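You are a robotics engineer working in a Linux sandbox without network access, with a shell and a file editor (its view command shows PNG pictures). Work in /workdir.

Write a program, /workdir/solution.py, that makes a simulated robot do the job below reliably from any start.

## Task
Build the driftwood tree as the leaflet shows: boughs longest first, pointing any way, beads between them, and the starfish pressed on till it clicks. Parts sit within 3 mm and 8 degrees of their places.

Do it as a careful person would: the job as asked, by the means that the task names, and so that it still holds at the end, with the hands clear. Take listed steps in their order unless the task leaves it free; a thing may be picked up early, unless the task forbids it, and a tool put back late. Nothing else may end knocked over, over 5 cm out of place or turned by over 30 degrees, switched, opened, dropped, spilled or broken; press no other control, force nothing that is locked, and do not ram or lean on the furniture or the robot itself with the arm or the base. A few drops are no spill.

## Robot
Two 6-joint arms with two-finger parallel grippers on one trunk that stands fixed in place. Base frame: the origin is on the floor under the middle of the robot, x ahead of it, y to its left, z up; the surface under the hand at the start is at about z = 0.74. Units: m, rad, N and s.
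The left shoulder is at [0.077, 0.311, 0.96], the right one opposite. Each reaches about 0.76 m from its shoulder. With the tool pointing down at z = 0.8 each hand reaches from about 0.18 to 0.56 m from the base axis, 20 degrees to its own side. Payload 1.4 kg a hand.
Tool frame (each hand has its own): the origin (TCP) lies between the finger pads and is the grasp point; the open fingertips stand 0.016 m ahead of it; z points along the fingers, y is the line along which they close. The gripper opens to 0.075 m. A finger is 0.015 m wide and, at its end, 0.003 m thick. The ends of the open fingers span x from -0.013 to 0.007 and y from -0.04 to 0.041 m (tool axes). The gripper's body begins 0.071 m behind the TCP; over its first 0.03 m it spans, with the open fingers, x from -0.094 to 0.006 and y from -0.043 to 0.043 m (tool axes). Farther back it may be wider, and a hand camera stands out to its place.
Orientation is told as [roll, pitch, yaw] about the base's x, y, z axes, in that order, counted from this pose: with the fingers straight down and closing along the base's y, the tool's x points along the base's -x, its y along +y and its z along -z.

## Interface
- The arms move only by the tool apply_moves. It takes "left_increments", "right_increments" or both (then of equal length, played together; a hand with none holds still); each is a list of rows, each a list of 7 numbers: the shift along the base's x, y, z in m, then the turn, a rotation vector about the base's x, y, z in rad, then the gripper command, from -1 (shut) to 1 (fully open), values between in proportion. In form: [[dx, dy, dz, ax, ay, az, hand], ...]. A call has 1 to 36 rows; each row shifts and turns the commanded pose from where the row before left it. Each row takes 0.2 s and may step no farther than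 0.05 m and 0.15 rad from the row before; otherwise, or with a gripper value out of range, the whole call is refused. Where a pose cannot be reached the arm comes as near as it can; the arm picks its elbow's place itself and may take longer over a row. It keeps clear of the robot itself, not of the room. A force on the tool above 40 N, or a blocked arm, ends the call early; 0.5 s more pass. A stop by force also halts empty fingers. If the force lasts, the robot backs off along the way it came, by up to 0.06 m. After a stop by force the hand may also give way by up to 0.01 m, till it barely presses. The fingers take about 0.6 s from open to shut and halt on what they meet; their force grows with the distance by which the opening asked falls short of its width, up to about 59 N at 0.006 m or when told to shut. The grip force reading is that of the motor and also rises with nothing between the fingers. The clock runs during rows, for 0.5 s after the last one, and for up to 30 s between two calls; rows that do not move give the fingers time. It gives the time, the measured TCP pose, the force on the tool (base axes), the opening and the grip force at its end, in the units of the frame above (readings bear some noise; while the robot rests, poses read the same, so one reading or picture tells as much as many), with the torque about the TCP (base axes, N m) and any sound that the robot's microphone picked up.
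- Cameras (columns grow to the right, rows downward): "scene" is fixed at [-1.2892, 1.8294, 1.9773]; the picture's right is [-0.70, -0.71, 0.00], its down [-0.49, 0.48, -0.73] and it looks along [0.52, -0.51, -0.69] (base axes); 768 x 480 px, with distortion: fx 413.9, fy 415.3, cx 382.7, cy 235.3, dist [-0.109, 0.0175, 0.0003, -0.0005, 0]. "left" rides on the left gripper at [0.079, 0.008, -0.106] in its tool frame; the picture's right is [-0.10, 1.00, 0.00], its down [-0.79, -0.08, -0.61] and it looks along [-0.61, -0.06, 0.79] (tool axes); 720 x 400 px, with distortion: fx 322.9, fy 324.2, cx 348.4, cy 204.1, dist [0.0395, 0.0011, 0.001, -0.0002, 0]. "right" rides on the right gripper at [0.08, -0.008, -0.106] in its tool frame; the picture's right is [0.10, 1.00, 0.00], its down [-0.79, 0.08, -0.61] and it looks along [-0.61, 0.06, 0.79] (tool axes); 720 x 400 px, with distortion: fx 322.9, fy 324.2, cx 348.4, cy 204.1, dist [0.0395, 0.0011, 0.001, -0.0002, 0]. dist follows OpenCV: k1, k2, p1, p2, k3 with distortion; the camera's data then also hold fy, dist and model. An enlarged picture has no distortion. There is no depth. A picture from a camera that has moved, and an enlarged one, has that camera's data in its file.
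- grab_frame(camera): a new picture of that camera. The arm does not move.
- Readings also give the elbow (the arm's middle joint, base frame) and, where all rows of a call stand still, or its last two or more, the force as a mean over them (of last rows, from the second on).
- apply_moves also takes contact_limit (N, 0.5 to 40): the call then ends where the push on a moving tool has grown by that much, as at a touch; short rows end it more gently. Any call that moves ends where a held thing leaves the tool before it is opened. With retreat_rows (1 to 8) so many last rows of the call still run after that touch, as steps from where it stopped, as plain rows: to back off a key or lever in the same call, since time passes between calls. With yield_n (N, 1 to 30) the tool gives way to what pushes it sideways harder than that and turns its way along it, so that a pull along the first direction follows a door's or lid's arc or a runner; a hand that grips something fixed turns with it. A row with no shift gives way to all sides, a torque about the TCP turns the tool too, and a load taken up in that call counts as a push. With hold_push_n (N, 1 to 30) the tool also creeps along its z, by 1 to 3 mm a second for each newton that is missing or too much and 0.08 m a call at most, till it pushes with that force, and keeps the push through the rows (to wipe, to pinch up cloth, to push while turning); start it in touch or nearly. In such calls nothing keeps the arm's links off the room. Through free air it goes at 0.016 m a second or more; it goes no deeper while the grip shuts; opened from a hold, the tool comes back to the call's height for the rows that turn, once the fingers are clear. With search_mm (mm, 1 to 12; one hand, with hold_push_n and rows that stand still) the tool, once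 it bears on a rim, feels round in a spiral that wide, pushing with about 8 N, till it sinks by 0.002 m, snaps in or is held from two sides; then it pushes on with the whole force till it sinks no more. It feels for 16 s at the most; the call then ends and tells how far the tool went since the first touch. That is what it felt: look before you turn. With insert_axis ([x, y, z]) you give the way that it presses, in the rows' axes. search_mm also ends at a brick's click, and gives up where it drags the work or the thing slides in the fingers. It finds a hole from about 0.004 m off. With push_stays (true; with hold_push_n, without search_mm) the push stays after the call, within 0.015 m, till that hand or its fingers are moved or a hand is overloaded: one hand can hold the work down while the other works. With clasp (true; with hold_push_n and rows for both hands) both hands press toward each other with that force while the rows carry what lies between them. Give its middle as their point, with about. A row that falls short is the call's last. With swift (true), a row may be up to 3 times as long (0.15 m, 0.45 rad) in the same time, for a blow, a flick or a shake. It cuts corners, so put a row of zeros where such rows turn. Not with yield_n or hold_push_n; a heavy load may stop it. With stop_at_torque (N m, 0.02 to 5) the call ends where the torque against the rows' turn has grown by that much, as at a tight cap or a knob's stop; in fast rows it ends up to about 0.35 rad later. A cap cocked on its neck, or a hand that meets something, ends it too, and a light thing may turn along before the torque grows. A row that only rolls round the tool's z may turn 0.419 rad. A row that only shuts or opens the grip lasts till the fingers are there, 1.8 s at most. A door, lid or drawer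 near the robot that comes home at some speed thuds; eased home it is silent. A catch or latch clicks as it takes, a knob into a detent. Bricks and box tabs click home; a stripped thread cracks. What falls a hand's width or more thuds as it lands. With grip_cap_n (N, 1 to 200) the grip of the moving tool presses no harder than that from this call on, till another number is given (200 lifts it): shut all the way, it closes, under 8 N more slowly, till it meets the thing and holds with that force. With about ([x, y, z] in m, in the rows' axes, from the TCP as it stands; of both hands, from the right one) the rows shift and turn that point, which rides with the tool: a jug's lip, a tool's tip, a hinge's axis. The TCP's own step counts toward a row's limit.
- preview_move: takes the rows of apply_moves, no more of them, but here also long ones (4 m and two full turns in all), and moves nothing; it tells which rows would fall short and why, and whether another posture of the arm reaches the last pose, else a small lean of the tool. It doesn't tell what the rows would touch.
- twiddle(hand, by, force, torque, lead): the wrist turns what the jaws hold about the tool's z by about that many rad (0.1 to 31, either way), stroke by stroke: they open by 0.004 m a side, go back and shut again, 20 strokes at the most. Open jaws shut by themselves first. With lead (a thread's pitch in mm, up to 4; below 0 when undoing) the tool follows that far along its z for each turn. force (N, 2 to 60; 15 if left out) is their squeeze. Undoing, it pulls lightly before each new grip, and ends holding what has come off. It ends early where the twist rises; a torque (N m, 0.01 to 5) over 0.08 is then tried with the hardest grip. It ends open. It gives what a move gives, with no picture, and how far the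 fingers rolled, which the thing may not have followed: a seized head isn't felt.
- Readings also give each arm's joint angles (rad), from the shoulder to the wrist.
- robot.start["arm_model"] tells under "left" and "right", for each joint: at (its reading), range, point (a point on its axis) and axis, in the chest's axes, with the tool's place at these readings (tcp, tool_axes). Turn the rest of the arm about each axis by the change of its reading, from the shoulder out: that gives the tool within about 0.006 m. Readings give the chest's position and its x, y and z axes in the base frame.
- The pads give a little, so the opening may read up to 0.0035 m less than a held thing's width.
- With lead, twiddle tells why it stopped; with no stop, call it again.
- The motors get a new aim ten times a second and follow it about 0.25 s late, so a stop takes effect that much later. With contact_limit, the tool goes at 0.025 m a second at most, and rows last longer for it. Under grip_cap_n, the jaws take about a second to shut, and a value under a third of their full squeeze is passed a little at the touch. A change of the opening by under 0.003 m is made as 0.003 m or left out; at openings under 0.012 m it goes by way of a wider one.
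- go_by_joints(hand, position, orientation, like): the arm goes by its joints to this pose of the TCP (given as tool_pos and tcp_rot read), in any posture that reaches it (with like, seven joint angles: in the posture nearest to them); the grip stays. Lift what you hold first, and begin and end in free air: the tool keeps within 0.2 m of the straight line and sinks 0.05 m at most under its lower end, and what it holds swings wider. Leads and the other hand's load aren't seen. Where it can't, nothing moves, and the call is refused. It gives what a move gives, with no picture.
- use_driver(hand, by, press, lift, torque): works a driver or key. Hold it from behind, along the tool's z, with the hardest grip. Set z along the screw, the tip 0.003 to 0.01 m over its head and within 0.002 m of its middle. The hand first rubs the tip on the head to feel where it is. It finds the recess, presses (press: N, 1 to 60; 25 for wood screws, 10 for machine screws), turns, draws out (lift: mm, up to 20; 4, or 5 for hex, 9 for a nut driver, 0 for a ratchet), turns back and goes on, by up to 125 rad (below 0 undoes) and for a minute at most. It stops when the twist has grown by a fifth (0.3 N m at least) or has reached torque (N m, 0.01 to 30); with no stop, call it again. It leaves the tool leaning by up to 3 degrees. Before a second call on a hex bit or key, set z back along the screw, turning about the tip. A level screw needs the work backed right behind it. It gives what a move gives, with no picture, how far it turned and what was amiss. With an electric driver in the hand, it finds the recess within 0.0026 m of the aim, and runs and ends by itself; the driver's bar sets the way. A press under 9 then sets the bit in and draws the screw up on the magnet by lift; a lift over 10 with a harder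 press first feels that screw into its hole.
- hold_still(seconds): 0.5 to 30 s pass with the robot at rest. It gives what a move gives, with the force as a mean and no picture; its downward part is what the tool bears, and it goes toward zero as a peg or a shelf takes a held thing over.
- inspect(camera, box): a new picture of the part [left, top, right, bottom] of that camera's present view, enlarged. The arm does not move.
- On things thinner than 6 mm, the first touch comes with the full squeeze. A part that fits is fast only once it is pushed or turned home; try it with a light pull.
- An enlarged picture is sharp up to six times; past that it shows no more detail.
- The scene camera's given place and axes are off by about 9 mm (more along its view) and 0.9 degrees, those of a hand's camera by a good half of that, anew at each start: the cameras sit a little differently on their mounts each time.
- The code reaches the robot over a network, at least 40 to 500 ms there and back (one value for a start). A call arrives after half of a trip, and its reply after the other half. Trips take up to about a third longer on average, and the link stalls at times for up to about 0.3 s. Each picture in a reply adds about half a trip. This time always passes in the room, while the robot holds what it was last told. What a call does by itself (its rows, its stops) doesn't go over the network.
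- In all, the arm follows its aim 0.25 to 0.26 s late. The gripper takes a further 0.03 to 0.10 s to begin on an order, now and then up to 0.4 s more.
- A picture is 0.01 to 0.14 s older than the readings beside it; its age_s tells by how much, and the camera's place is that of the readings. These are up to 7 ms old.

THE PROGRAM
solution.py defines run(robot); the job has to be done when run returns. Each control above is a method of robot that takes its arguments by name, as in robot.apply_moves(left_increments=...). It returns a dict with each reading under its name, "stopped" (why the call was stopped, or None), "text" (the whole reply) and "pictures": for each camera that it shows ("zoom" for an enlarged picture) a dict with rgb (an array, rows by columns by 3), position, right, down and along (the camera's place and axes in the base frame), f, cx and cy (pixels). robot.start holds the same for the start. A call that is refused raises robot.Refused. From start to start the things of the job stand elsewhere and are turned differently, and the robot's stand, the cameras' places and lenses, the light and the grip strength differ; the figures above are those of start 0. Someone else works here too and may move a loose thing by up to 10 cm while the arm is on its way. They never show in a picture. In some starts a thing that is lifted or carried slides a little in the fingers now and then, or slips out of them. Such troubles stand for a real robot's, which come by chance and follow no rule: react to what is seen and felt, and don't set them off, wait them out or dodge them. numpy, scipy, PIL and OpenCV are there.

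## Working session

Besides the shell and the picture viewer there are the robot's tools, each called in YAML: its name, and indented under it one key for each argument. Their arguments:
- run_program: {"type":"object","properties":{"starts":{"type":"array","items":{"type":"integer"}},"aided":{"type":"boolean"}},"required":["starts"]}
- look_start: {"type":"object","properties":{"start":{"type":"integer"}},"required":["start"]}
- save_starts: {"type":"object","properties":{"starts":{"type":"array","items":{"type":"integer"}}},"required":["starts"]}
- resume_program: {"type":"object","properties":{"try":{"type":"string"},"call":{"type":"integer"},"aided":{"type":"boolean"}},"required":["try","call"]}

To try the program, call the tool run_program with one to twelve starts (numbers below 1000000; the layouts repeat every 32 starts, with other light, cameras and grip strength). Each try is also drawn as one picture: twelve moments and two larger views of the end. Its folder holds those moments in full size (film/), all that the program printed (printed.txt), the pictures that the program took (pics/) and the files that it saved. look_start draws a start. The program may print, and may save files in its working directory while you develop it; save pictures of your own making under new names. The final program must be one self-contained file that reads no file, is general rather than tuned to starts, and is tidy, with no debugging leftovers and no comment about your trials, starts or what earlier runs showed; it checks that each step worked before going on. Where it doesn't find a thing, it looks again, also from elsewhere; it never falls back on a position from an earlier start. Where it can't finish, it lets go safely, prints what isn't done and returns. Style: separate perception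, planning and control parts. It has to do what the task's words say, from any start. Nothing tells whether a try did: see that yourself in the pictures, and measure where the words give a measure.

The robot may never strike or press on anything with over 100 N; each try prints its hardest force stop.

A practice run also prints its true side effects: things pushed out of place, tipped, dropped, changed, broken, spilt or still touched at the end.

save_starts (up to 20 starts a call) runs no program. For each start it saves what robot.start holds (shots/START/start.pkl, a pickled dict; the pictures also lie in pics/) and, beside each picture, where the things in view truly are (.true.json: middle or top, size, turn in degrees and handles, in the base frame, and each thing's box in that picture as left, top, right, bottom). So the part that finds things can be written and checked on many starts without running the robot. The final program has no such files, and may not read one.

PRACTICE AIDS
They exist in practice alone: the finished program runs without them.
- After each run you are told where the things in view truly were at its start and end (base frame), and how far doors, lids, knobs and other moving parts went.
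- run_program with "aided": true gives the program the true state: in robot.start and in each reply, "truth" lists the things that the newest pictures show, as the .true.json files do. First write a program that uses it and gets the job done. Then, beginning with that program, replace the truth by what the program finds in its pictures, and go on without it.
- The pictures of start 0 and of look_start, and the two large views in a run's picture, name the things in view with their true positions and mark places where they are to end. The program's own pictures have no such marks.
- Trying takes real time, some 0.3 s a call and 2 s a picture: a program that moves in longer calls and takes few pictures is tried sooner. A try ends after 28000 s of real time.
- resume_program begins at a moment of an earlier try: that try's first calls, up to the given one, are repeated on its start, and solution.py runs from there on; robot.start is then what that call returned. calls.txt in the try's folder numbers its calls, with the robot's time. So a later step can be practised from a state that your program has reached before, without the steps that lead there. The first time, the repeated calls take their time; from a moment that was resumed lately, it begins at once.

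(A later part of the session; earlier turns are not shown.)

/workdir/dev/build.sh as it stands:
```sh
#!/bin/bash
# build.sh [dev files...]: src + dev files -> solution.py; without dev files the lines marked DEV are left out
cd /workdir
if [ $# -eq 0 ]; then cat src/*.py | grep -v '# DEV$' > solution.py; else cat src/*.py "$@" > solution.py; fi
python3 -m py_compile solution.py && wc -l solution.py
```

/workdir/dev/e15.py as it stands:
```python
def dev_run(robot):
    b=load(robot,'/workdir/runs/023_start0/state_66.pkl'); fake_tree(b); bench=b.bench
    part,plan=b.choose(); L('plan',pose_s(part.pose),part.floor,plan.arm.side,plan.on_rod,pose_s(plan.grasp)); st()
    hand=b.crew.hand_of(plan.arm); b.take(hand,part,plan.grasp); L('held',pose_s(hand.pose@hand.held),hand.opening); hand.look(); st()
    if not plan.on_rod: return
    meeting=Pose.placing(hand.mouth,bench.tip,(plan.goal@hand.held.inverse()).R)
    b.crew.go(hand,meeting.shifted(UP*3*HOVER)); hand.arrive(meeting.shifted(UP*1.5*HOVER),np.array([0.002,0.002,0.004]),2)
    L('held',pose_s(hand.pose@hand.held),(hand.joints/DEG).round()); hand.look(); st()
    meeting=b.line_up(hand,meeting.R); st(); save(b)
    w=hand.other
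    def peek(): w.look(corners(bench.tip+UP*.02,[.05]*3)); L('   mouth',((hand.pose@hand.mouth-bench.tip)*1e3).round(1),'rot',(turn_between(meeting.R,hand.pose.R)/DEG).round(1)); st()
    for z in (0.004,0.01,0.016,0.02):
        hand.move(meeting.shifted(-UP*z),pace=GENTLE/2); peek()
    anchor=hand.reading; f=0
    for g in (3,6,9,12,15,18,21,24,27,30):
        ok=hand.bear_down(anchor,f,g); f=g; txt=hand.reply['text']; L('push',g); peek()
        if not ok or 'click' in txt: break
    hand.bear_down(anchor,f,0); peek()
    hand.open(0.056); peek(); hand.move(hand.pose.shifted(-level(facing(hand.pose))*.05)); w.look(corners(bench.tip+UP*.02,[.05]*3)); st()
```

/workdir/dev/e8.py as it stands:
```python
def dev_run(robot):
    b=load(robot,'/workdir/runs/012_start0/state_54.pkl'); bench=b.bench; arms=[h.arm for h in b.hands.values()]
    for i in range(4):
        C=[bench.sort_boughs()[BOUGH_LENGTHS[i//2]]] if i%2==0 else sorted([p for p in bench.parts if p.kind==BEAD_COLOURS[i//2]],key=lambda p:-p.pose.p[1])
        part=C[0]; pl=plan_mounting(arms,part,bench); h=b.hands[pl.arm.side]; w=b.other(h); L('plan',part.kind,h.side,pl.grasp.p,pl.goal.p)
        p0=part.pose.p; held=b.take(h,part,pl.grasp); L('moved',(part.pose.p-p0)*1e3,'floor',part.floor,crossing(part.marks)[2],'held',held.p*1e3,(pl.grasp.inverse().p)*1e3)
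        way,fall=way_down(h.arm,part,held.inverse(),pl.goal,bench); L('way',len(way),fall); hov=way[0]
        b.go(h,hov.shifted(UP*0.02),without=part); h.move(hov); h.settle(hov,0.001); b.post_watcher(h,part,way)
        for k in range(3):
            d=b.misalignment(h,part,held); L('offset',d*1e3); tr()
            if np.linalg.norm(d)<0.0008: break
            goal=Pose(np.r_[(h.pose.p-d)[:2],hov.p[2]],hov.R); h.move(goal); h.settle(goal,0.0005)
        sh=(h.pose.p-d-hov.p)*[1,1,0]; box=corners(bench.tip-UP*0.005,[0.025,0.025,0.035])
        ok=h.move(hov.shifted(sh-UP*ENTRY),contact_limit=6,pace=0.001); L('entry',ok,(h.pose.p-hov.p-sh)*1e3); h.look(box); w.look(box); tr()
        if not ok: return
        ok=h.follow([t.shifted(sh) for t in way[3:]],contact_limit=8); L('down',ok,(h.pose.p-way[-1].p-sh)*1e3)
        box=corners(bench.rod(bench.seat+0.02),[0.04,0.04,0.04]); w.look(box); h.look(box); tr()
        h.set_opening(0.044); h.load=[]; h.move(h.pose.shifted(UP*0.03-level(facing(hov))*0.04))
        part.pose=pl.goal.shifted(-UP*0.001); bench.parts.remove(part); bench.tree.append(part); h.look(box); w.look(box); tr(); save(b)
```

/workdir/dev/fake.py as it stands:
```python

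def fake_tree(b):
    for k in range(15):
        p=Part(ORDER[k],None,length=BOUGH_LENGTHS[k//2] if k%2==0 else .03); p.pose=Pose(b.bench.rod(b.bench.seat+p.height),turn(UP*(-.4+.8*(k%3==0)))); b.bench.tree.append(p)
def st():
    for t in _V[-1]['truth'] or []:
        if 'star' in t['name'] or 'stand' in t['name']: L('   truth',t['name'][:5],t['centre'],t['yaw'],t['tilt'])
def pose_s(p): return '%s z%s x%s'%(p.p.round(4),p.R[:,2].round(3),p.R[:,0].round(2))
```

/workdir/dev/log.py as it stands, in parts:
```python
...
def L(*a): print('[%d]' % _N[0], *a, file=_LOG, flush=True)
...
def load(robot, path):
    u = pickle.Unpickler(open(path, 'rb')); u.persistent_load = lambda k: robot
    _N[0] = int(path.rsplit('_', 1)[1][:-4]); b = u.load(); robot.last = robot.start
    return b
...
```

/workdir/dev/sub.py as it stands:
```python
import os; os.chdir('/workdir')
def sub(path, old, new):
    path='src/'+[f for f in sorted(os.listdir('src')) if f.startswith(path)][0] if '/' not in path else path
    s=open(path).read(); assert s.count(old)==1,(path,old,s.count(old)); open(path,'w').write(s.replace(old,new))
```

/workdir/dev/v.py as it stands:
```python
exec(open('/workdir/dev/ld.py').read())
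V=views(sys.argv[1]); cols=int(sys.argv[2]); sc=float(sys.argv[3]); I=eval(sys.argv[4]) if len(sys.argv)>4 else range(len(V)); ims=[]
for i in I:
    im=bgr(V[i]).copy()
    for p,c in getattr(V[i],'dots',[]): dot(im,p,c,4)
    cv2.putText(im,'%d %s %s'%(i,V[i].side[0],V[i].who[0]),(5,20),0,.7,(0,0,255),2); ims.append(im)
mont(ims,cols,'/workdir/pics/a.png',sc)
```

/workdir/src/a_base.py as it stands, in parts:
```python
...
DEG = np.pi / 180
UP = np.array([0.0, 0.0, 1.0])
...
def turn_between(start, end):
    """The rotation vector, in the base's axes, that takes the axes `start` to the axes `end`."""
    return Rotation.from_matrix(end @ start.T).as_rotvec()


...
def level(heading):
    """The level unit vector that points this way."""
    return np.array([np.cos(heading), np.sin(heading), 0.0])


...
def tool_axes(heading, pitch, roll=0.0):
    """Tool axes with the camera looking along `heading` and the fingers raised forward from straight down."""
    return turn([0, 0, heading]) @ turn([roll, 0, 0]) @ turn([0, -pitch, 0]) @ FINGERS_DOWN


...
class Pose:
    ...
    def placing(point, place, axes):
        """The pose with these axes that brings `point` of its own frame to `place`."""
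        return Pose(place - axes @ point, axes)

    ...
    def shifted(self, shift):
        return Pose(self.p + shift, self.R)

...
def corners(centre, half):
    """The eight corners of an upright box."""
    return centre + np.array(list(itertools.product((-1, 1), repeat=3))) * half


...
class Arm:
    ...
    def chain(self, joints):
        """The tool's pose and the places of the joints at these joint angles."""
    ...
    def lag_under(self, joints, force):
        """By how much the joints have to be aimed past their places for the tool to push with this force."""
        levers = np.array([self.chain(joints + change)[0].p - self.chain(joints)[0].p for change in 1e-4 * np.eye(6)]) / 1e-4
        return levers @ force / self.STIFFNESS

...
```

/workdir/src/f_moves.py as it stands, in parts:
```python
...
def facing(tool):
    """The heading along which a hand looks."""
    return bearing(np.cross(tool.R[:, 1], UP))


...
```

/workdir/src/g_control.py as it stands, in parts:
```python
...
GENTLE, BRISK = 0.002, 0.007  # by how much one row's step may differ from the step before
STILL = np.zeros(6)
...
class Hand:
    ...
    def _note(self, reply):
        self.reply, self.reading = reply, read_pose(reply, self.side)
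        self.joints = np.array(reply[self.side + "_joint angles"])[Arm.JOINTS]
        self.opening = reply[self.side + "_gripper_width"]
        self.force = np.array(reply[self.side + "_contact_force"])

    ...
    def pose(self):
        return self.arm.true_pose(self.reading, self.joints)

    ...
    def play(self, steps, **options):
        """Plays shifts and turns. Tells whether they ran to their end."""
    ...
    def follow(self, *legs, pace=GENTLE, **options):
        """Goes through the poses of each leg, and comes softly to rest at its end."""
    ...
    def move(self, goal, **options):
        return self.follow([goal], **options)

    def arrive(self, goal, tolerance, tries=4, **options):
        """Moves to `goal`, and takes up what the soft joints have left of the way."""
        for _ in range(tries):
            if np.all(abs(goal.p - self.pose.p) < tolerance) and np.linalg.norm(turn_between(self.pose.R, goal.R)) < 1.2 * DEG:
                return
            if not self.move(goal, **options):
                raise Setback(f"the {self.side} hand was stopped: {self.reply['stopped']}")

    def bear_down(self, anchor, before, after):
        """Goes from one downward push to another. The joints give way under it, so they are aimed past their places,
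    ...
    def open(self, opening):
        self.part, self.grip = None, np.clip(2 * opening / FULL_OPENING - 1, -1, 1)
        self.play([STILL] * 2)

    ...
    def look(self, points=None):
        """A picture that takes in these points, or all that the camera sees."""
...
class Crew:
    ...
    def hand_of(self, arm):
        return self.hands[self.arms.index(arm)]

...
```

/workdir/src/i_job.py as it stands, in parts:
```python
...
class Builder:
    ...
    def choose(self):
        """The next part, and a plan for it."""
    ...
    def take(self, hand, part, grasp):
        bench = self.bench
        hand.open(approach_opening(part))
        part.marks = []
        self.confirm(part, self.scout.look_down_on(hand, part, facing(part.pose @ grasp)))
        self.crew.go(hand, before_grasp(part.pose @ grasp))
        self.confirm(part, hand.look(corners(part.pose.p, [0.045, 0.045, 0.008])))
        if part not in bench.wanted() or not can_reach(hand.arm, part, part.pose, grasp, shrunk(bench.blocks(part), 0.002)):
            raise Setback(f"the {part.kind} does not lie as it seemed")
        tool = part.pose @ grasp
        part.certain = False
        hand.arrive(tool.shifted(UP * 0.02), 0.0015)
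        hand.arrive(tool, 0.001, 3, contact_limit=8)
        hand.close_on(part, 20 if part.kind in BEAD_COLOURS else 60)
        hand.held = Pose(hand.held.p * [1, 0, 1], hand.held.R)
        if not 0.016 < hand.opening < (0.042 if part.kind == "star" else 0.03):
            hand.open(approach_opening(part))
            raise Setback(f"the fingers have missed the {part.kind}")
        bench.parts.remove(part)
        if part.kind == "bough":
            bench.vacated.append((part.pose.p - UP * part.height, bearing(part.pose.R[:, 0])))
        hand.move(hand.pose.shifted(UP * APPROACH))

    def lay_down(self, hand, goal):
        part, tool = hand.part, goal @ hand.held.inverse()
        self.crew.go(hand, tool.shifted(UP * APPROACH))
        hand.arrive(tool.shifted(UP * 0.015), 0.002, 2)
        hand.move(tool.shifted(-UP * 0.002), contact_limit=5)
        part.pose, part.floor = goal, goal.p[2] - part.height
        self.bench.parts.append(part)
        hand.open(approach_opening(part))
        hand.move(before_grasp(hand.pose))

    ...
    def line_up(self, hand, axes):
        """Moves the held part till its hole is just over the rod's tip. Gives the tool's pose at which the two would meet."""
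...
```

View /workdir/pics/a.png

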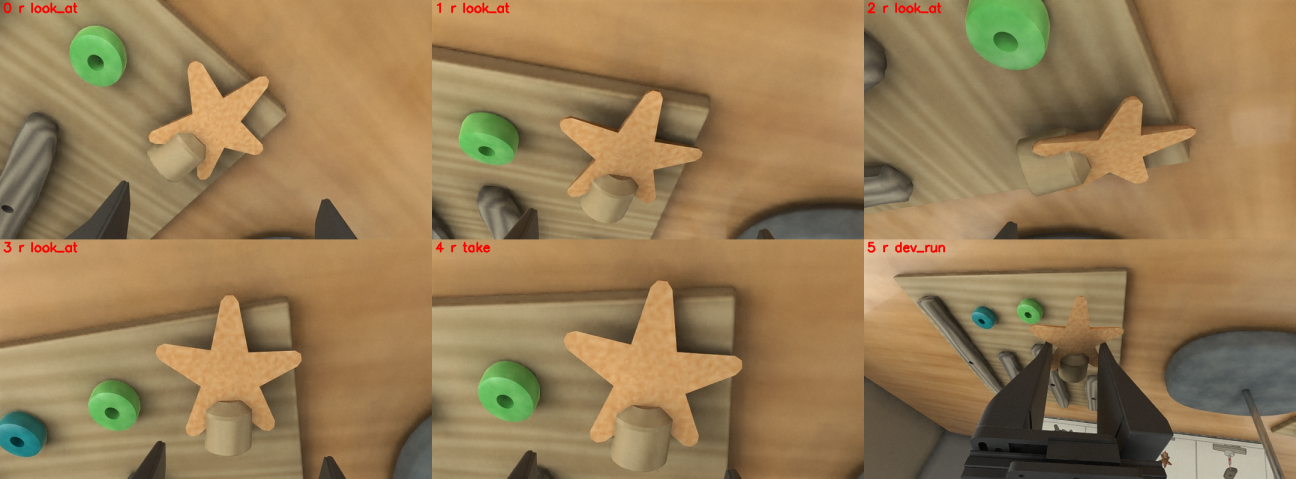

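```bash
cd /workdir; python3 - <<'E'
exec(open('/workdir/dev/sub.py').read())
sub('g_','''        for _ in range(tries):
            if np.all(abs(goal.p - self.pose.p) < tolerance) and np.linalg.norm(turn_between(self.pose.R, goal.R)) < 1.2 * DEG:
                return
            if not self.move(goal, **options):
''','''        for _ in range(tries):
            near = abs(goal.p - self.pose.p) < tolerance
            if near.all() and np.linalg.norm(turn_between(self.pose.R, goal.R)) < 1.2 * DEG:
                return
            if not self.move(goal.shifted(UP * (self.pose.p - goal.p) * near), **options):
''')
sub('i_','hand.arrive(tool.shifted(UP * 0.02), 0.0015)','hand.arrive(tool.shifted(UP * 0.022), np.array([0.0015, 0.0015, 0.006]), 3)')
sub('i_','hand.arrive(tool.shifted(UP * 0.015), 0.002, 2)','hand.arrive(tool.shifted(UP * 0.015), np.array([0.003, 0.003, 0.006]), 2)')
sub('dev/e15.py','''    part,plan=b.choose(); L('plan',pose_s(part.pose),part.floor,plan.arm.side,plan.on_rod,pose_s(plan.grasp)); st()
    hand=b.crew.hand_of(plan.arm); b.take(hand,part,plan.grasp); L('held',pose_s(hand.pose@hand.held),hand.opening); hand.look(); st()
    if not plan.on_rod: return
''','''    for k in range(3):
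        part,plan=b.choose(); L('plan',pose_s(part.pose),part.floor,plan.arm.side,plan.on_rod,pose_s(plan.grasp),pose_s(plan.goal)); st()
        hand=b.crew.hand_of(plan.arm); b.take(hand,part,plan.grasp); L('held',pose_s(hand.pose@hand.held),hand.opening); hand.look(); st()
        if plan.on_rod: break
        b.lay_down(hand,plan.goal)
''')
E
dev/build.sh dev/fake.py dev/e15.py dev/log.py
```

```text
1908 solution.py
```

resume_program:
  try: "023_start0"
  call: 66
  aided: true

```text
start 0: the program ran to its end; ended at 377 s after 101 calls; force stops 0; side effects: tree star is still touched; picture: runs/025_start0/film.png
truly, at the start (base frame, m): driftwood bough middle [0.532, -0.185, 0.755], turned 5.0 degrees; teal glass bead middle [0.513, 0.291, 0.754], turned -92.0 degrees; driftwood bough middle [0.524, 0.464, 0.755], turned -4.0 degrees; teal glass bead middle [0.454, -0.132, 0.754], turned -87.0 degrees; driftwood bough middle [0.547, 0.348, 0.755], turned -1.0 degrees; teal glass bead middle [0.432, 0.41, 0.754], turned -92.0 degrees; driftwood bough middle [0.562, -0.068, 0.755], turned 5.0 degrees; green glass bead middle [0.441, -0.075, 0.754], turned -87.0 degrees; driftwood bough middle [0.574, -0.125, 0.755], turned 1.0 degrees; green glass bead middle [0.426, 0.352, 0.754], turned -92.0 degrees; driftwood bough middle [0.577, 0.404, 0.755], turned -1.0 degrees; white glass bead middle [0.487, 0.408, 0.754], turned -92.0 degrees; driftwood bough middle [0.585, -0.009, 0.755], turned 5.0 degrees; white glass bead middle [0.459, 0.289, 0.754], turned -12.0 degrees; driftwood bough middle [0.59, 0.288, 0.755], turned -4.0 degrees; starfish topper middle [0.43, -0.014, 0.756], turned -100.0 degrees
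truly, at the end (base frame, m): driftwood bough middle [0.532, -0.185, 0.755], turned 5.0 degrees; teal glass bead middle [0.513, 0.291, 0.754], turned -92.0 degrees; driftwood bough middle [0.524, 0.464, 0.755], turned -4.0 degrees; driftwood bough middle [0.547, 0.348, 0.755], turned -1.0 degrees; teal glass bead middle [0.432, 0.41, 0.754], turned -92.0 degrees; driftwood bough middle [0.562, -0.068, 0.755], turned 5.0 degrees; driftwood bough middle [0.574, -0.125, 0.755], turned 1.0 degrees; green glass bead middle [0.426, 0.352, 0.754], turned -92.0 degrees; driftwood bough middle [0.577, 0.404, 0.755], turned -1.0 degrees; white glass bead middle [0.487, 0.408, 0.754], turned -92.0 degrees; driftwood bough middle [0.585, -0.009, 0.755], turned 5.0 degrees; white glass bead middle [0.459, 0.289, 0.754], turned -12.0 degrees; driftwood bough middle [0.59, 0.288, 0.755], turned -4.0 degrees; starfish topper middle [0.533, 0.13, 1.108], turned 72.0 degrees; stone tree stand middle [0.508, 0.145, 0.862], turned -90.0 degrees; right driftwood board middle [0.527, -0.099, 0.744], turned -87.0 degrees
50, in dev_run
    hand.open(0.056); peek(); hand.move(hand.pose.shifted(-level(facing(hand.pose))*.05)); w.look(corners(bench.tip+UP*.02,[.05]*3)); st()
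                      ~~~~^^
  File "solution.py", line 1842, in peek
    def peek(): w.look(corners(bench.tip+UP*.02,[.05]*3)); L('   mouth',((hand.pose@hand.mouth-bench.tip)*1e3).round(1),'rot',(turn_between(meeting.R,hand.pose.R)/DEG).round(1)); st()
                                                                                    ^^^^^^^^^^
  File "solution.py", line 1337, in mouth
    return self.held @ (-UP * self.part.height)
                              ^^^^^^^^^^^^^^^^
AttributeError: 'NoneType' object has no attribute 'height'
```

```bash
cd /workdir; awk '{n=substr($1,2)+0; if (n>=84) print}' runs/025_start0/log.txt | grep -v " pic \|_travel\|score" | cut -c1-230 | head -90; python3 dev/v.py 025_start0 5 0.4 "range(6,36)"
```

```text
[84]    truth starf [0.426, -0.015, 0.812] -84.0 77
[86]  mv r 12 arrive/lay_down d [ -1.7   0.6 -47.4] p [0.3434, 0.0777, 0.791] F [0.1, 0.9, 0.3] w 0.0228 58.6
[87]  mv r 9 lay_down/dev_run d [ -0.6  -1.  -19.7] p [0.3423, 0.0773, 0.7726] F [-0.7, 0.8, 1.9] w 0.0228 59.2
[88]  mv r 2 open/lay_down/dev_run/run d [0. 0. 0.] p [0.342, 0.0767, 0.7702] F [0.2, -0.5, 0.2] w 0.0559 0.1
[89]  mv r 14 lay_down/dev_run d [13.2 -7.7 59.7] p [0.3524, 0.0695, 0.8243] F [0.0, -0.5, -0.2] w 0.0559 0.0
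[96] plan [0.3538 0.0856 0.749 ] z[ 0.889 -0.407 -0.209] x[0.24 0.04 0.97] 0.74 right False [ 0.0109  0.     -0.0127] z[-0.914  0.     0.407] x[0.41 0.   0.91] [0.3141 0.1445 0.7505] z[ 0.97   0.    -0.242] x[0.24 0.   0.97]
[96]    truth starf [0.356, 0.086, 0.748] 68.0 104
[96]    truth stone [0.508, 0.145, 0.862] -90.0 0
[97]  mv r 2 open/take/dev_run/run d [0. 0. 0.] p [0.2805, -0.3772, 1.0298] F [0.3, 0.1, 0.4] w 0.0559 0.0
[100]   refit [-0.2661 -2.3129  1.1743] [-0.6  2.7  0.9] 0.632349416243108
[102]   refit [ 1.4355 -0.7289  3.3336] [-0.5 -3.7  0.1] 0.6693485544665772
[103]  mv r 11 arrive/take d [-12.7   4.7 -34.5] p [0.3541, 0.0832, 0.7895] F [-0.8, 0.1, -0.7] w 0.0559 0.2
[104]  mv r 4 arrive/take d [-2.6 -0.5 -0.1] p [0.3505, 0.0808, 0.7838] F [1.2, 1.2, -0.1] w 0.0559 0.0
[105]  mv r 4 arrive/take d [ 1.   2.  -0.1] p [0.351, 0.083, 0.785] F [-0.3, 0.5, 0.1] w 0.0559 0.1
[106]  mv r 8 arrive/take d [  0.4  -0.1 -18.6] p [0.3524, 0.0851, 0.7723] F [0.1, 0.6, 0.0] w 0.0559 0.1
[107]  mv r 6 arrive/take d [-1.  -2.2 -5.9] p [0.3515, 0.0817, 0.7652] F [-1.0, -2.0, 0.6] w 0.0559 0.2
[108]  mv r 4 arrive/take d [-0.1  1.2  1.2] p [0.3512, 0.0833, 0.7656] F [-0.3, -0.8, 0.8] w 0.0559 0.0
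[109]  mv r 2 close_on/take/dev_run/run d [0. 0. 0.] p [0.3525, 0.0834, 0.7654] F [-1.8, -3.0, 2.0] w 0.0416 59.1
[110]  mv r 14 take/dev_run d [ 0.3 -0.4 59.7] p [0.3505, 0.0822, 0.8205] F [1.1, 2.6, -1.2] w 0.0416 58.9
[110] held [0.353  0.0825 0.8086] z[ 0.9   -0.396 -0.185] x[0.23 0.07 0.97] 0.0416
[111]    truth starf [0.355, 0.085, 0.802] 68.0 104
[111]    truth stone [0.508, 0.145, 0.862] -90.0 0
[113]  mv r 12 arrive/lay_down d [ -3.    1.2 -44.7] p [0.3113, 0.1412, 0.7834] F [-0.2, -0.5, 0.4] w 0.0416 59.0
[114]  mv r 6 arrive/lay_down d [-0.7 -1.9 -6.9] p [0.31, 0.1393, 0.7759] F [1.2, -0.5, 1.2] w 0.0416 58.6
[115]  mv r 8 lay_down/dev_run d [  0.6   0.1 -16.3] p [0.3103, 0.1393, 0.7677] F [-0.1, -1.4, -0.1] w 0.0416 58.5 stopped in row 7 (right hand): the force on the tool changed by as much as was asked; the commanded pose now lies o
[116]  mv r 2 open/lay_down/dev_run/run d [0. 0. 0.] p [0.3106, 0.1394, 0.7676] F [0.1, -1.1, 1.0] w 0.0557 0.1
[117]  mv r 14 lay_down/dev_run d [15.3 -0.2 59.6] p [0.3236, 0.1386, 0.8221] F [0.9, 0.7, -0.8] w 0.0557 0.1
[125] plan [0.3142 0.1446 0.7485] z[ 0.976  0.029 -0.214] x[ 0.22 -0.17  0.96] 0.74 left True [ 0.0125  0.     -0.012 ] z[-1.  0.  0.] x[ 0.  0. -1.] [0.5041 0.1445 1.0041] z[0. 0. 1.] x[-0.94  0.33  0.  ]
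[125]    truth starf [0.316, 0.145, 0.748] 91.0 104
[125]    truth stone [0.508, 0.145, 0.862] -90.0 0
[126]  mv l 2 open/take/dev_run/run d [0. 0. 0.] p [0.2526, 0.1391, 0.8528] F [-0.3, -0.3, -0.1] w 0.0559 0.1
[128]   refit [-1.0473  1.3691  3.3195] [1.8 0.7 0.8] 0.6507063720854792
[130]   refit [-1.2512  0.0819  1.9471] [ 0.7  1.1 -0.1] 0.6140108730016958
[131]  mv l 11 arrive/take d [ 13.8  -0.5 -36.5] p [0.3036, 0.1353, 0.7871] F [-0.4, 0.6, 0.4] w 0.0559 0.1
[132]  mv l 9 arrive/take d [  0.    1.1 -23.5] p [0.3043, 0.1357, 0.7638] F [-0.3, -0.7, 0.2] w 0.0559 0.1
[133]  mv l 2 close_on/take/dev_run/run d [0. 0. 0.] p [0.3046, 0.1361, 0.7644] F [0.2, 0.2, 0.2] w 0.035 58.4
[134]  mv l 14 take/dev_run d [ 0.1  0.5 60.5] p [0.3027, 0.1379, 0.8199] F [-0.7, -0.6, -0.9] w 0.0347 57.6
[134] held [0.3098 0.1472 0.8087] z[ 0.966  0.054 -0.253] x[ 0.26 -0.21  0.94] 0.0347
[135]    truth starf [0.309, 0.148, 0.803] 92.0 108
[135]    truth stone [0.508, 0.145, 0.862] -90.0 0
[138]  mv l 8 arrive/dev_run d [  0.7  -1.  -16.1] p [0.4895, 0.1483, 1.0462] F [0.0, 0.3, -0.2] w 0.0347 56.9
[138] held [0.5057 0.144  1.0425] z[-0.01   0.004  1.   ] x[-0.94  0.33 -0.01] [ 20.  -2. 143. -55.  90.  -2.]
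[139]    truth starf [0.514, 0.144, 1.039] 68.0 4
[139]    truth stone [0.508, 0.145, 0.862] -90.0 0
[141]   gauge right hd 34 tip off [ 0.9  0.8 -3.2] way [ 1.9 -0.5 20.2] m 0.8 -1.4
[143]   gauge right hd 85 tip off [-0.2 -0.6  1.5] way [ 1.8 -0.6 20.1] m 1.6 -2.2
[143] offset [ 3.4076 -0.4173 18.5138]
[143]    truth ('topper', [0.514, 0.144, 1.039], 68.0, 4)
[144]  mv l 6 arrive/line_up d [-3.   0.2 -7.4] p [0.4861, 0.1484, 1.0386] F [0.0, 0.1, 0.2] w 0.0345 57.3
[145]   gauge right hd 85 tip off [-0.2 -0.6  1.5] way [-0.1 -0.2 11.2] m -0.2 -0.6
[147]   gauge right hd 44 tip off [ 0.5  1.3 -3.2] way [-0.1 -0.3 11.1] m -0.4 -0.2
[147] offset [-0.3142  0.1474 10.7474]
[147]    truth ('topper', [0.511, 0.144, 1.031], 68.0, 5)
[147]    truth starf [0.511, 0.144, 1.031] 68.0 5
[147]    truth stone [0.508, 0.145, 0.862] -90.0 0
[147] saved 147
[148]  mv l 10 dev_run/run d [  0.4  -0.3 -14.9] p [0.4866, 0.1484, 1.0231] F [-0.6, 0.9, 0.5] w 0.0345 56.3
[149]    mouth [-0.   0.4 -4.6] rot [0.1 0.3 0.1]
[149]    truth starf [0.511, 0.144, 1.016] 68.0 5
[149]    truth stone [0.508, 0.145, 0.862] -90.0 0
[150]  mv l 7 dev_run/run d [-0.2 -0.3 -5.5] p [0.4867, 0.1481, 1.0184] F [-0.9, 1.4, 1.0] w 0.0345 56.1
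[151]    mouth [ 0.2  0.1 -9.2] rot [0.  0.2 0. ]
[151]    truth starf [0.511, 0.144, 1.011] 68.0 5
[151]    truth stone [0.508, 0.145, 0.862] -90.0 0
[152]  mv l 7 dev_run/run d [-0.3 -0.1 -6.9] p [0.486, 0.1483, 1.0132] F [-1.9, 0.8, 1.0] w 0.0345 57.1
[153]    mouth [ -0.    0.3 -14.2] rot [ 0.1 -0.5  0.1]
[153]    truth starf [0.511, 0.144, 1.007] 68.0 5
[153]    truth stone [0.508, 0.145, 0.862] -90.0 0
[154]  mv l 7 dev_run/run d [ 0.4 -0.3 -5.7] p [0.4871, 0.1483, 1.0125] F [-1.4, 0.6, 1.4] w 0.0345 56.5
[155]    mouth [  1.7   0.1 -14.7] rot [-0.3 -1.3  0.3]
[155]    truth starf [0.512, 0.144, 1.006] 68.0 4
[155]    truth stone [0.509, 0.145, 0.863] -90.0 0
[156]  mv l 6 bear_down/dev_run/run/<module> d [ -4.9   1.8 -29.3] p [0.4872, 0.1484, 1.011] F [-1.7, 1.4, 3.0] w 0.0345 56.8
[156] push 3
[157]    mouth [  1.7   0.1 -16.2] rot [-0.4 -1.1  0.2]
[157]    truth starf [0.512, 0.144, 1.006] 68.0 4
[157]    truth stone [0.509, 0.145, 0.863] -90.0 0
[158]  mv l 6 bear_down/dev_run/run/<module> d [ -7.4   2.5 -28.7] p [0.4873, 0.1483, 1.009] F [-1.9, 1.0, 5.9] w 0.0345 56.6
[158] push 6
[159]    mouth [  1.8   0.1 -18.2] rot [-0.3 -1.1  0.2]
[159]    truth starf [0.512, 0.144, 1.005] 68.0 4
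[159]    truth stone [0.509, 0.145, 0.863] -90.0 1
[160]  mv l 6 bear_down/dev_run/run/<module> d [ -9.8   3.5 -27.8] p [0.4859, 0.1479, 1.0058] F [-3.1, 1.6, 8.1] w 0.0345 56.7
[160] push 9
[161]    mouth [  0.2  -0.1 -21.4] rot [ 0.1 -0.8  0.2]
[161]    truth starf [0.511, 0.144, 1.005] 68.0 3
[161]    truth stone [0.509, 0.145, 0.863] -90.0 0
[162]  mv l 6 bear_down/dev_run/run/<module> d [-10.7   4.7 -26.7] p [0.4884, 0.1488, 1.0248] F [1.5, 0.8, 1.9] w 0.0345 56.7 stopped in row 6 (left hand): the arm was blocked; the commanded pose is now the measured one
[162] push 12
[163]    mouth [ 5.9 -0.3 -1.3] rot [-1.3 -5.3  0.4]Traceback (most recent call last):
  File "/workdir/dev/v.py", line 4, in <module>
    im=bgr(V[i]).copy()
           ~^^^
IndexError: list index out of range
```

View /workdir/pics/a.png

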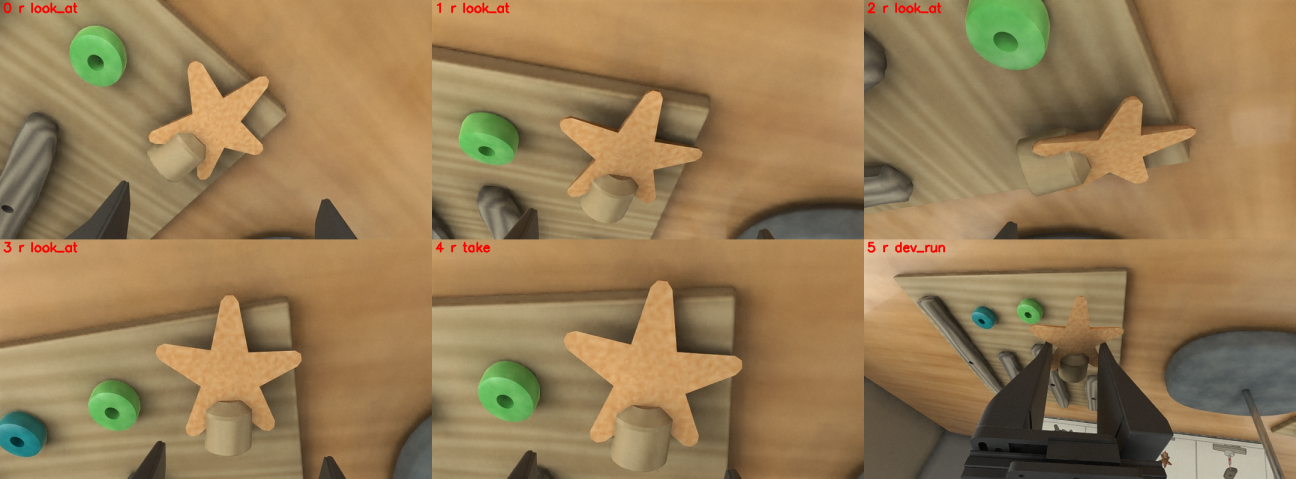

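```bash
cd /workdir
cat > dev/e16.py <<'E'

def dev_run(robot):
    b=load(robot,'/workdir/runs/025_start0/state_147.pkl'); bench=b.bench; hand=b.crew.hands[0]; w=hand.other
    for h in b.crew.hands: h._note(robot.start)
    meeting=b.line_up(hand,hand.pose.R); st()
    def peek(): w.look(corners(bench.tip+UP*.02,[.05]*3)); L('   mouth',((hand.pose@hand.mouth-bench.tip)*1e3).round(1),'rot',(turn_between(meeting.R,hand.pose.R)/DEG).round(1)); st()
    hand.move(meeting.shifted(-UP*.017),pace=GENTLE/2); peek()
    for f,n in ((4,6),(8,10),(12,15),(18,20),(25,25)):
        hand.play([STILL]*n,hold_push_n=f,insert_axis=[0,0,-1],push_stays=True); L(hand.reply['text'][-600:] if f==4 else f); peek()
        if 'click' in hand.reply['text']: break
    hand.play([STILL]*5); peek()
E
dev/build.sh dev/fake.py dev/e16.py dev/log.py
```

```text
1897 solution.py
```

resume_program:
  try: "025_start0"
  call: 147
  aided: true

```text
start 0: the program ran to its end; ended at 368 s after 10 calls; force stops 0; side effects: tree star is still touched; picture: runs/026_start0/film.png
truly, at the start (base frame, m): driftwood bough middle [0.532, -0.185, 0.755], turned 5.0 degrees; teal glass bead middle [0.513, 0.291, 0.754], turned -92.0 degrees; driftwood bough middle [0.524, 0.464, 0.755], turned -4.0 degrees; teal glass bead middle [0.454, -0.132, 0.754], turned -87.0 degrees; driftwood bough middle [0.547, 0.348, 0.755], turned -1.0 degrees; teal glass bead middle [0.432, 0.41, 0.754], turned -92.0 degrees; driftwood bough middle [0.562, -0.068, 0.755], turned 5.0 degrees; green glass bead middle [0.441, -0.075, 0.754], turned -87.0 degrees; driftwood bough middle [0.574, -0.125, 0.755], turned 1.0 degrees; green glass bead middle [0.426, 0.352, 0.754], turned -92.0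 degrees; driftwood bough middle [0.577, 0.404, 0.755], turned -1.0 degrees; white glass bead middle [0.487, 0.408, 0.754], turned -92.0 degrees; driftwood bough middle [0.585, -0.009, 0.755], turned 5.0 degrees; white glass bead middle [0.459, 0.289, 0.754], turned -12.0 degrees; driftwood bough middle [0.59, 0.288, 0.755], turned -4.0 degrees; starfish topper middle [0.43, -0.014, 0.756], turned -100.0 degrees
truly, at the end (base frame, m): driftwood bough middle [0.532, -0.185, 0.755], turned 5.0 degrees; teal glass bead middle [0.513, 0.291, 0.754], turned -92.0 degrees; driftwood bough middle [0.524, 0.464, 0.755], turned -4.0 degrees; driftwood bough middle [0.547, 0.348, 0.755], turned -1.0 degrees; teal glass bead middle [0.432, 0.41, 0.754], turned -92.0 degrees; driftwood bough middle [0.562, -0.068, 0.755], turned 5.0 degrees; driftwood bough middle [0.574, -0.125, 0.755], turned 1.0 degrees; green glass bead middle [0.426, 0.352, 0.754], turned -92.0 degrees; driftwood bough middle [0.577, 0.404, 0.755], turned -1.0 degrees; white glass bead middle [0.487, 0.408, 0.754], turned -92.0 degrees; driftwood bough middle [0.585, -0.009, 0.755], turned 5.0 degrees; white glass bead middle [0.459, 0.289, 0.754], turned -12.0 degrees; driftwood bough middle [0.59, 0.288, 0.755], turned -4.0 degrees; starfish topper middle [0.533, 0.145, 1.021], turned -10.0 degrees; stone tree stand middle [0.518, 0.145, 0.865], turned -91.0 degrees; right driftwood board middle [0.527, -0.099, 0.744], turned -87.0 degrees
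Traceback (most recent call last):
  File "solution.py", line 1891, in run
    try: (globals().get('dev_run') or _run)(rec)
         ~~~~~~~~~~~~~~~~~~~~~~~~~~~~~~~~~~^^^^^
  File "solution.py", line 1837, in dev_run
    hand.play([STILL]*n,hold_push_n=f,insert_axis=[0,0,-1],push_stays=True); L(hand.reply['text'][-600:] if f==4 else f); peek()
    ~~~~~~~~~^^^^^^^^^^^^^^^^^^^^^^^^^^^^^^^^^^^^^^^^^^^^^^^^^^^^^^^^^^^^^^
  File "solution.py", line 1353, in play
    raise Setback(f"the {hand.part.kind} has slipped out of the {hand.side} hand")
sol.Setback: the star has slipped out of the left hand
```

```bash
cd /workdir; grep -v " pic \|_travel\|score" runs/026_start0/log.txt | cut -c1-330 | head -30; python3 dev/v.py 026_start0 3 0.6
```

```text
[148]   gauge right hd 44 tip off [ 0.5  1.3 -3.2] way [-0.2  0.2 10.7] m -0.2 0.2
[150]   gauge right hd 86 tip off [-0.1 -0.7  1.7] way [-0.3  0.2 10.5] m 0.0 -0.2
[150] offset [-0.3232  0.463  10.6425]
[150]    truth ('topper', [0.51, 0.144, 1.031], 68.0, 5)
[150]    truth starf [0.51, 0.144, 1.031] 68.0 5
[150]    truth stone [0.508, 0.145, 0.862] -90.0 0
[151]  mv l 13 dev_run/run d [  0.1  -0.6 -28. ] p [0.487, 0.1481, 1.0184] F [-1.6, 0.6, 1.7] w 0.0345 56.6
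[152]    mouth [ 1.7  0.1 -8.7] rot [-0.3 -1.2  0.2]
[152]    truth starf [0.511, 0.144, 1.012] 68.0 4
[152]    truth stone [0.508, 0.145, 0.862] -90.0 0
[153]  mv l 6 dev_run/run/<module>/_run_code d [0. 0. 0.] p [0.487, 0.1482, 1.0119] F [-1.6, 1.4, 1.7] w 0.0345 56.7
[153] 347, 0.094, 0.0, 2.574, -1.197, 1.58, -0.04]
left_elbow: [0.102, 0.285, 1.223]
right_tool_pos: [0.4953, 0.0021, 0.9617]
right_tcp_rot: [2.017, -1.548, -0.511]
right_contact_force: [-0.8, 0.4, 0.6]
right_mean force: [-0.39, -0.1, 0.07]
right_torque: [-0.01, -0.03, 0.0]
right_gripper_width: 0.0557
right_gripper_force: 0.1
right_joint angles: [0.309, 0.663, 0.0, 1.866, -0.986, 0.374, 0.047]
right_elbow: [0.2341, -0.244, 1.1681]
left joints allow a turn about the tool's z of: [1.92, -2.094]
chest position: [-0.0001, -0.0, 0.96]
chest axes: [[1.0, 0.0, 0.0001], [0.0, 1.0, 0.0], [-0.0001, 0.0, 1.0]]
[154]    mouth [  2.2  -0.  -14.9] rot [-0.6 -1.9  0.2]
[154]    truth starf [0.512, 0.144, 1.006] 68.0 3
[154]    truth stone [0.509, 0.145, 0.863] -90.0 1
[155]  mv l 10 dev_run/run/<module>/_run_code d [0. 0. 0.] p [0.4901, 0.1486, 1.0094] F [-2.1, 1.0, 4.4] w 0.0343 54.4
[155] 8
```

View /workdir/pics/a.png

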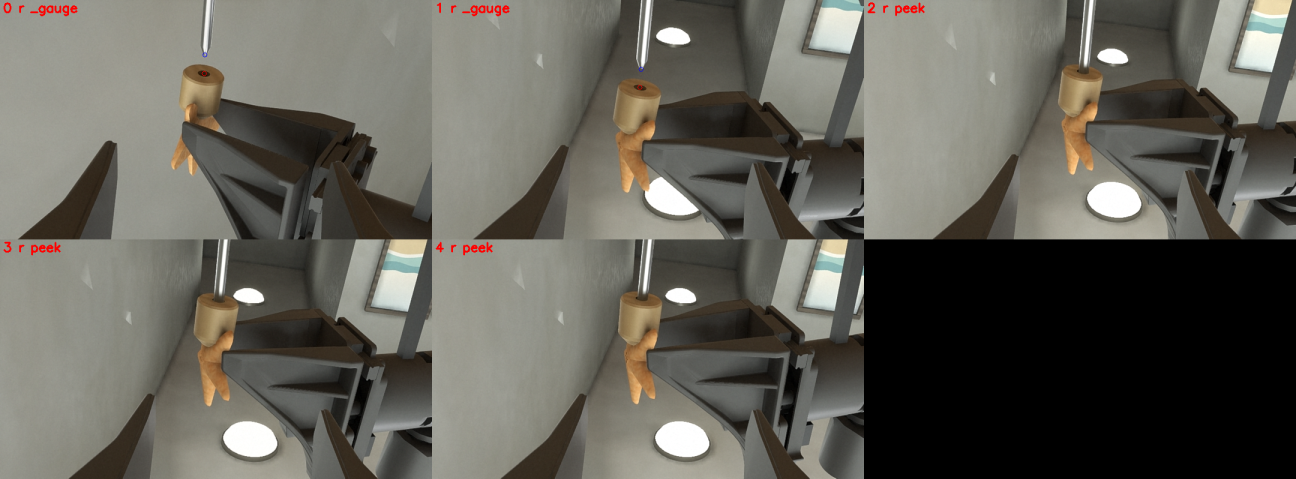

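```bash
cd /workdir
cat > dev/e16.py <<'E'

def dev_run(robot):
    b=load(robot,'/workdir/runs/025_start0/state_147.pkl'); bench=b.bench; hand=b.crew.hands[0]; w=hand.other
    for h in b.crew.hands: h._note(robot.start)
    meeting=b.line_up(hand,hand.pose.R); st(); L('held',pose_s(hand.held))
    def peek(): w.look(corners(bench.tip+UP*.02,[.05]*3)); L('   tcp',((hand.pose.p-bench.tip)*1e3).round(1),'rot',(turn_between(meeting.R,hand.pose.R)/DEG).round(1)); st()
    hand.move(meeting.shifted(-UP*.019),pace=GENTLE/2); peek()
    hd=facing(hand.pose); hand.open(.054); peek()
    hand.move(hand.pose.shifted(-level(hd)*.025)); hand.open(.026)
    on=Pose.placing(np.array([.006,0,-.015]),bench.tip+UP*(.037-.0147+.012),tool_axes(hd,90*DEG)); meeting=on
    hand.follow([on.shifted(UP*.012-level(hd)*.06)],[on.shifted(UP*.012)]); hand.arrive(on.shifted(UP*.012),np.array([.001,.001,.005]),2); peek()
    hand.move(on.shifted(-UP*.004)); peek()
    anchor=hand.reading; f=0
    for g in (3,6,8,10):
        ok=hand.bear_down(anchor,f,g); f=g; L('push',g); peek()
        if not ok or 'click' in hand.reply['text']: break
    else:
        aims=[hand.arm.chain(hand.joints+hand.arm.lag_under(hand.joints,-UP*force))[0] for force in (10,20)]
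        step=np.r_[aims[1].p-aims[0].p,turn_between(aims[0].R,aims[1].R)]
        ok=hand.play([step/3]*3+[STILL]*2); L(hand.reply['text'][:400]); f=20; peek()
    if ok: hand.bear_down(anchor,f,0); peek()
    hand.move(hand.pose.shifted(UP*.03)); peek()
E
dev/build.sh dev/fake.py dev/e16.py dev/log.py
```

```text
1908 solution.py
```

resume_program:
  try: "025_start0"
  call: 147
  aided: true

```text
start 0: the program ran to its end; ended at 389 s after 26 calls; force stops 0; side effects: none; picture: runs/027_start0/film.png
truly, at the start (base frame, m): driftwood bough middle [0.532, -0.185, 0.755], turned 5.0 degrees; teal glass bead middle [0.513, 0.291, 0.754], turned -92.0 degrees; driftwood bough middle [0.524, 0.464, 0.755], turned -4.0 degrees; teal glass bead middle [0.454, -0.132, 0.754], turned -87.0 degrees; driftwood bough middle [0.547, 0.348, 0.755], turned -1.0 degrees; teal glass bead middle [0.432, 0.41, 0.754], turned -92.0 degrees; driftwood bough middle [0.562, -0.068, 0.755], turned 5.0 degrees; green glass bead middle [0.441, -0.075, 0.754], turned -87.0 degrees; driftwood bough middle [0.574, -0.125, 0.755], turned 1.0 degrees; green glass bead middle [0.426, 0.352, 0.754], turned -92.0 degrees; driftwood bough middle [0.577, 0.404, 0.755], turned -1.0 degrees; white glass bead middle [0.487, 0.408, 0.754], turned -92.0 degrees; driftwood bough middle [0.585, -0.009, 0.755], turned 5.0 degrees; white glass bead middle [0.459, 0.289, 0.754], turned -12.0 degrees; driftwood bough middle [0.59, 0.288, 0.755], turned -4.0 degrees; starfish topper middle [0.43, -0.014, 0.756], turned -100.0 degrees
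truly, at the end (base frame, m): driftwood bough middle [0.532, -0.185, 0.755], turned 5.0 degrees; driftwood bough middle [0.524, 0.464, 0.755], turned -4.0 degrees; driftwood bough middle [0.547, 0.348, 0.755], turned -1.0 degrees; driftwood bough middle [0.562, -0.068, 0.755], turned 5.0 degrees; driftwood bough middle [0.574, -0.125, 0.755], turned 1.0 degrees; driftwood bough middle [0.577, 0.404, 0.755], turned -1.0 degrees; driftwood bough middle [0.585, -0.009, 0.755], turned 5.0 degrees; driftwood bough middle [0.59, 0.288, 0.755], turned -4.0 degrees; starfish topper middle [0.508, 0.144, 1.003], turned 71.0 degrees; right driftwood board middle [0.527, -0.099, 0.744], turned -87.0 degrees; stone tree stand middle [0.508, 0.145, 0.862], turned -90.0 degrees; driftwood tree leaflet middle [0.805, 0.085, 0.873], turned -83.0 degrees; left driftwood board middle [0.521, 0.377, 0.744], turned -92.0 degrees
```

```bash
cd /workdir; grep -v " pic \|_travel\|score" runs/027_start0/log.txt | cut -c1-260 | tail -n +6| head -70; python3 dev/v.py 027_start0 4 0.5 "range(3,len(V))"
```

```text
[150]    truth stone [0.508, 0.145, 0.862] -90.0 0
[150] held [-0.0093  0.001   0.0149] z[-1.     0.004  0.001] x[-0. -0. -1.]
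[151]  mv l 14 dev_run/run d [  0.   -0.2 -30.1] p [0.4867, 0.1487, 1.0152] F [-1.0, 0.2, 0.9] w 0.0345 56.7
[152]    tcp [-13.6   4.5  15.3] rot [-0.3 -1.   0.2]
[152]    truth starf [0.511, 0.144, 1.009] 68.0 4
[152]    truth stone [0.508, 0.145, 0.862] -90.0 0
[153]  mv l 2 open/dev_run/run/<module> d [0. 0. 0.] p [0.4864, 0.1484, 1.013] F [-1.3, 0.4, 0.1] w 0.0536 0.0
[154]    tcp [-13.9   4.3  13.1] rot [-0.3 -0.8  0.2]
[154]    truth starf [0.508, 0.144, 1.005] 72.0 0
[154]    truth stone [0.508, 0.145, 0.862] -90.0 0
[155]  mv l 9 dev_run/run d [-23.6   8.3   0.1] p [0.4633, 0.1566, 1.0058] F [-0.3, 0.2, -0.7] w 0.0536 0.0
[156]  mv l 2 open/dev_run/run/<module> d [0. 0. 0.] p [0.4626, 0.1568, 1.0073] F [0.1, 0.2, -1.3] w 0.0255 0.0
[157]  mv l 25 dev_run/run/<module> d [ 52.4 -17.6  45.2] p [0.5139, 0.1394, 1.0541] F [-1.4, -0.1, 0.6] w 0.0255 0.0
[158]  mv l 3 arrive/dev_run d [ 1.1 -0.1 -0. ] p [0.5152, 0.1392, 1.0528] F [-0.5, -0.2, -0.3] w 0.0255 0.0
[159]    tcp [14.4 -5.  52.6] rot [ 0.1 -0.1  0.2]
[159]    truth starf [0.508, 0.144, 1.005] 72.0 0
[159]    truth stone [0.508, 0.145, 0.862] -90.0 0
[160]  mv l 8 dev_run/run d [ -0.3  -0.  -16.4] p [0.5159, 0.1389, 1.0415] F [-0.7, 0.0, 0.7] w 0.0255 0.2
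[161]    tcp [15.2 -5.3 41.4] rot [-0.  -0.6  0.1]
[161]    truth starf [0.508, 0.144, 1.005] 72.0 0
[161]    truth stone [0.508, 0.145, 0.862] -90.0 0
[162]  mv l 6 bear_down/dev_run/run/<module> d [ -4.4   1.6 -31.2] p [0.5162, 0.1391, 1.0401] F [-0.6, 0.0, 2.8] w 0.0255 0.1
[162] push 3
[163]    tcp [15.6 -5.1 40. ] rot [-0.1 -0.5 -0.3]
[163]    truth starf [0.508, 0.145, 1.005] 71.0 0
[163]    truth stone [0.508, 0.145, 0.862] -90.0 0
[164]  mv l 6 bear_down/dev_run/run/<module> d [ -7.3   2.3 -30.6] p [0.5157, 0.1385, 1.038] F [-0.1, 0.6, 6.1] w 0.0255 0.2
[164] push 6
[165]    tcp [15.  -5.6 37.9] rot [ 0.4 -0.4  0. ]
[165]    truth starf [0.508, 0.145, 1.005] 72.0 1
[165]    truth stone [0.508, 0.145, 0.862] -90.0 0
[166]  mv l 5 bear_down/dev_run/run/<module> d [ -5.9   2.6 -19.9] p [0.5159, 0.1405, 1.0365] F [-0.5, -0.2, 7.8] w 0.0258 0.3
[166] push 8
[167]    tcp [15.3 -3.7 36.4] rot [ 0.3 -0.5  0.5]
[167]    truth starf [0.508, 0.146, 1.005] 72.0 3
[167]    truth stone [0.508, 0.145, 0.862] -90.0 0
[168]  mv l 5 bear_down/dev_run/run/<module> d [ -7.1   0.9 -19.4] p [0.5156, 0.1399, 1.0342] F [-0.6, 0.8, 9.4] w 0.0258 0.1
[168] push 10
[169]    tcp [14.9 -4.3 34.2] rot [ 0.2 -0.2  0.1]
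[169]    truth starf [0.508, 0.146, 1.005] 72.0 3
[169]    truth stone [0.508, 0.145, 0.862] -90.0 0
[170]  mv l 5 dev_run/run/<module>/_run_code d [-50.1  17.8 -87.5] p [0.5164, 0.1402, 1.0404] F [-2.2, 0.3, 2.0] w 0.0255 0.0 heard: snap stopped in row 5 (left hand): the arm was blocked (hand on something outside); the commanded pose is now the measured one
[170] clock: 386.0
left_tool_pos: [0.5164, 0.1402, 1.0404]
left_tcp_rot: [2.766, -1.454, -3.103]
left_contact_force: [-2.2, 0.3, 2.0]
left_mean force: [-0.75, 0.34, 19.08]
left_torque: [0.07, 0.04, 0.07]
left_gripper_width: 0.0255
left_gripper_force: 0.0
left_joint angles: [0.342, 0.108, 0.0, 2.412, -1.058, 1.574, -0.044]
left_elbow: [0.106, 0.2838, 1.222]
right_tool_pos: [0.4951, 0.002, 0.9613]
right_t
[171]    tcp [16.3 -4.2 40.3] rot [-0.4 -2.7  0.1]
[171]    truth starf [0.508, 0.144, 1.003] 71.0 0
[171]    truth stone [0.508, 0.145, 0.862] -90.0 0
[172]  mv l 10 dev_run/run d [ 0.2  0.1 30.3] p [0.5137, 0.1406, 1.0468] F [0.2, 0.4, 0.5] w 0.0255 0.0
[173]    tcp [12.2 -3.4 46.7] rot [1.3 2.2 0.1]
[173]    truth starf [0.508, 0.144, 1.003] 71.0 0
[173]    truth stone [0.508, 0.145, 0.862] -90.0 0
[173] cpu 1.0736652230000001
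```

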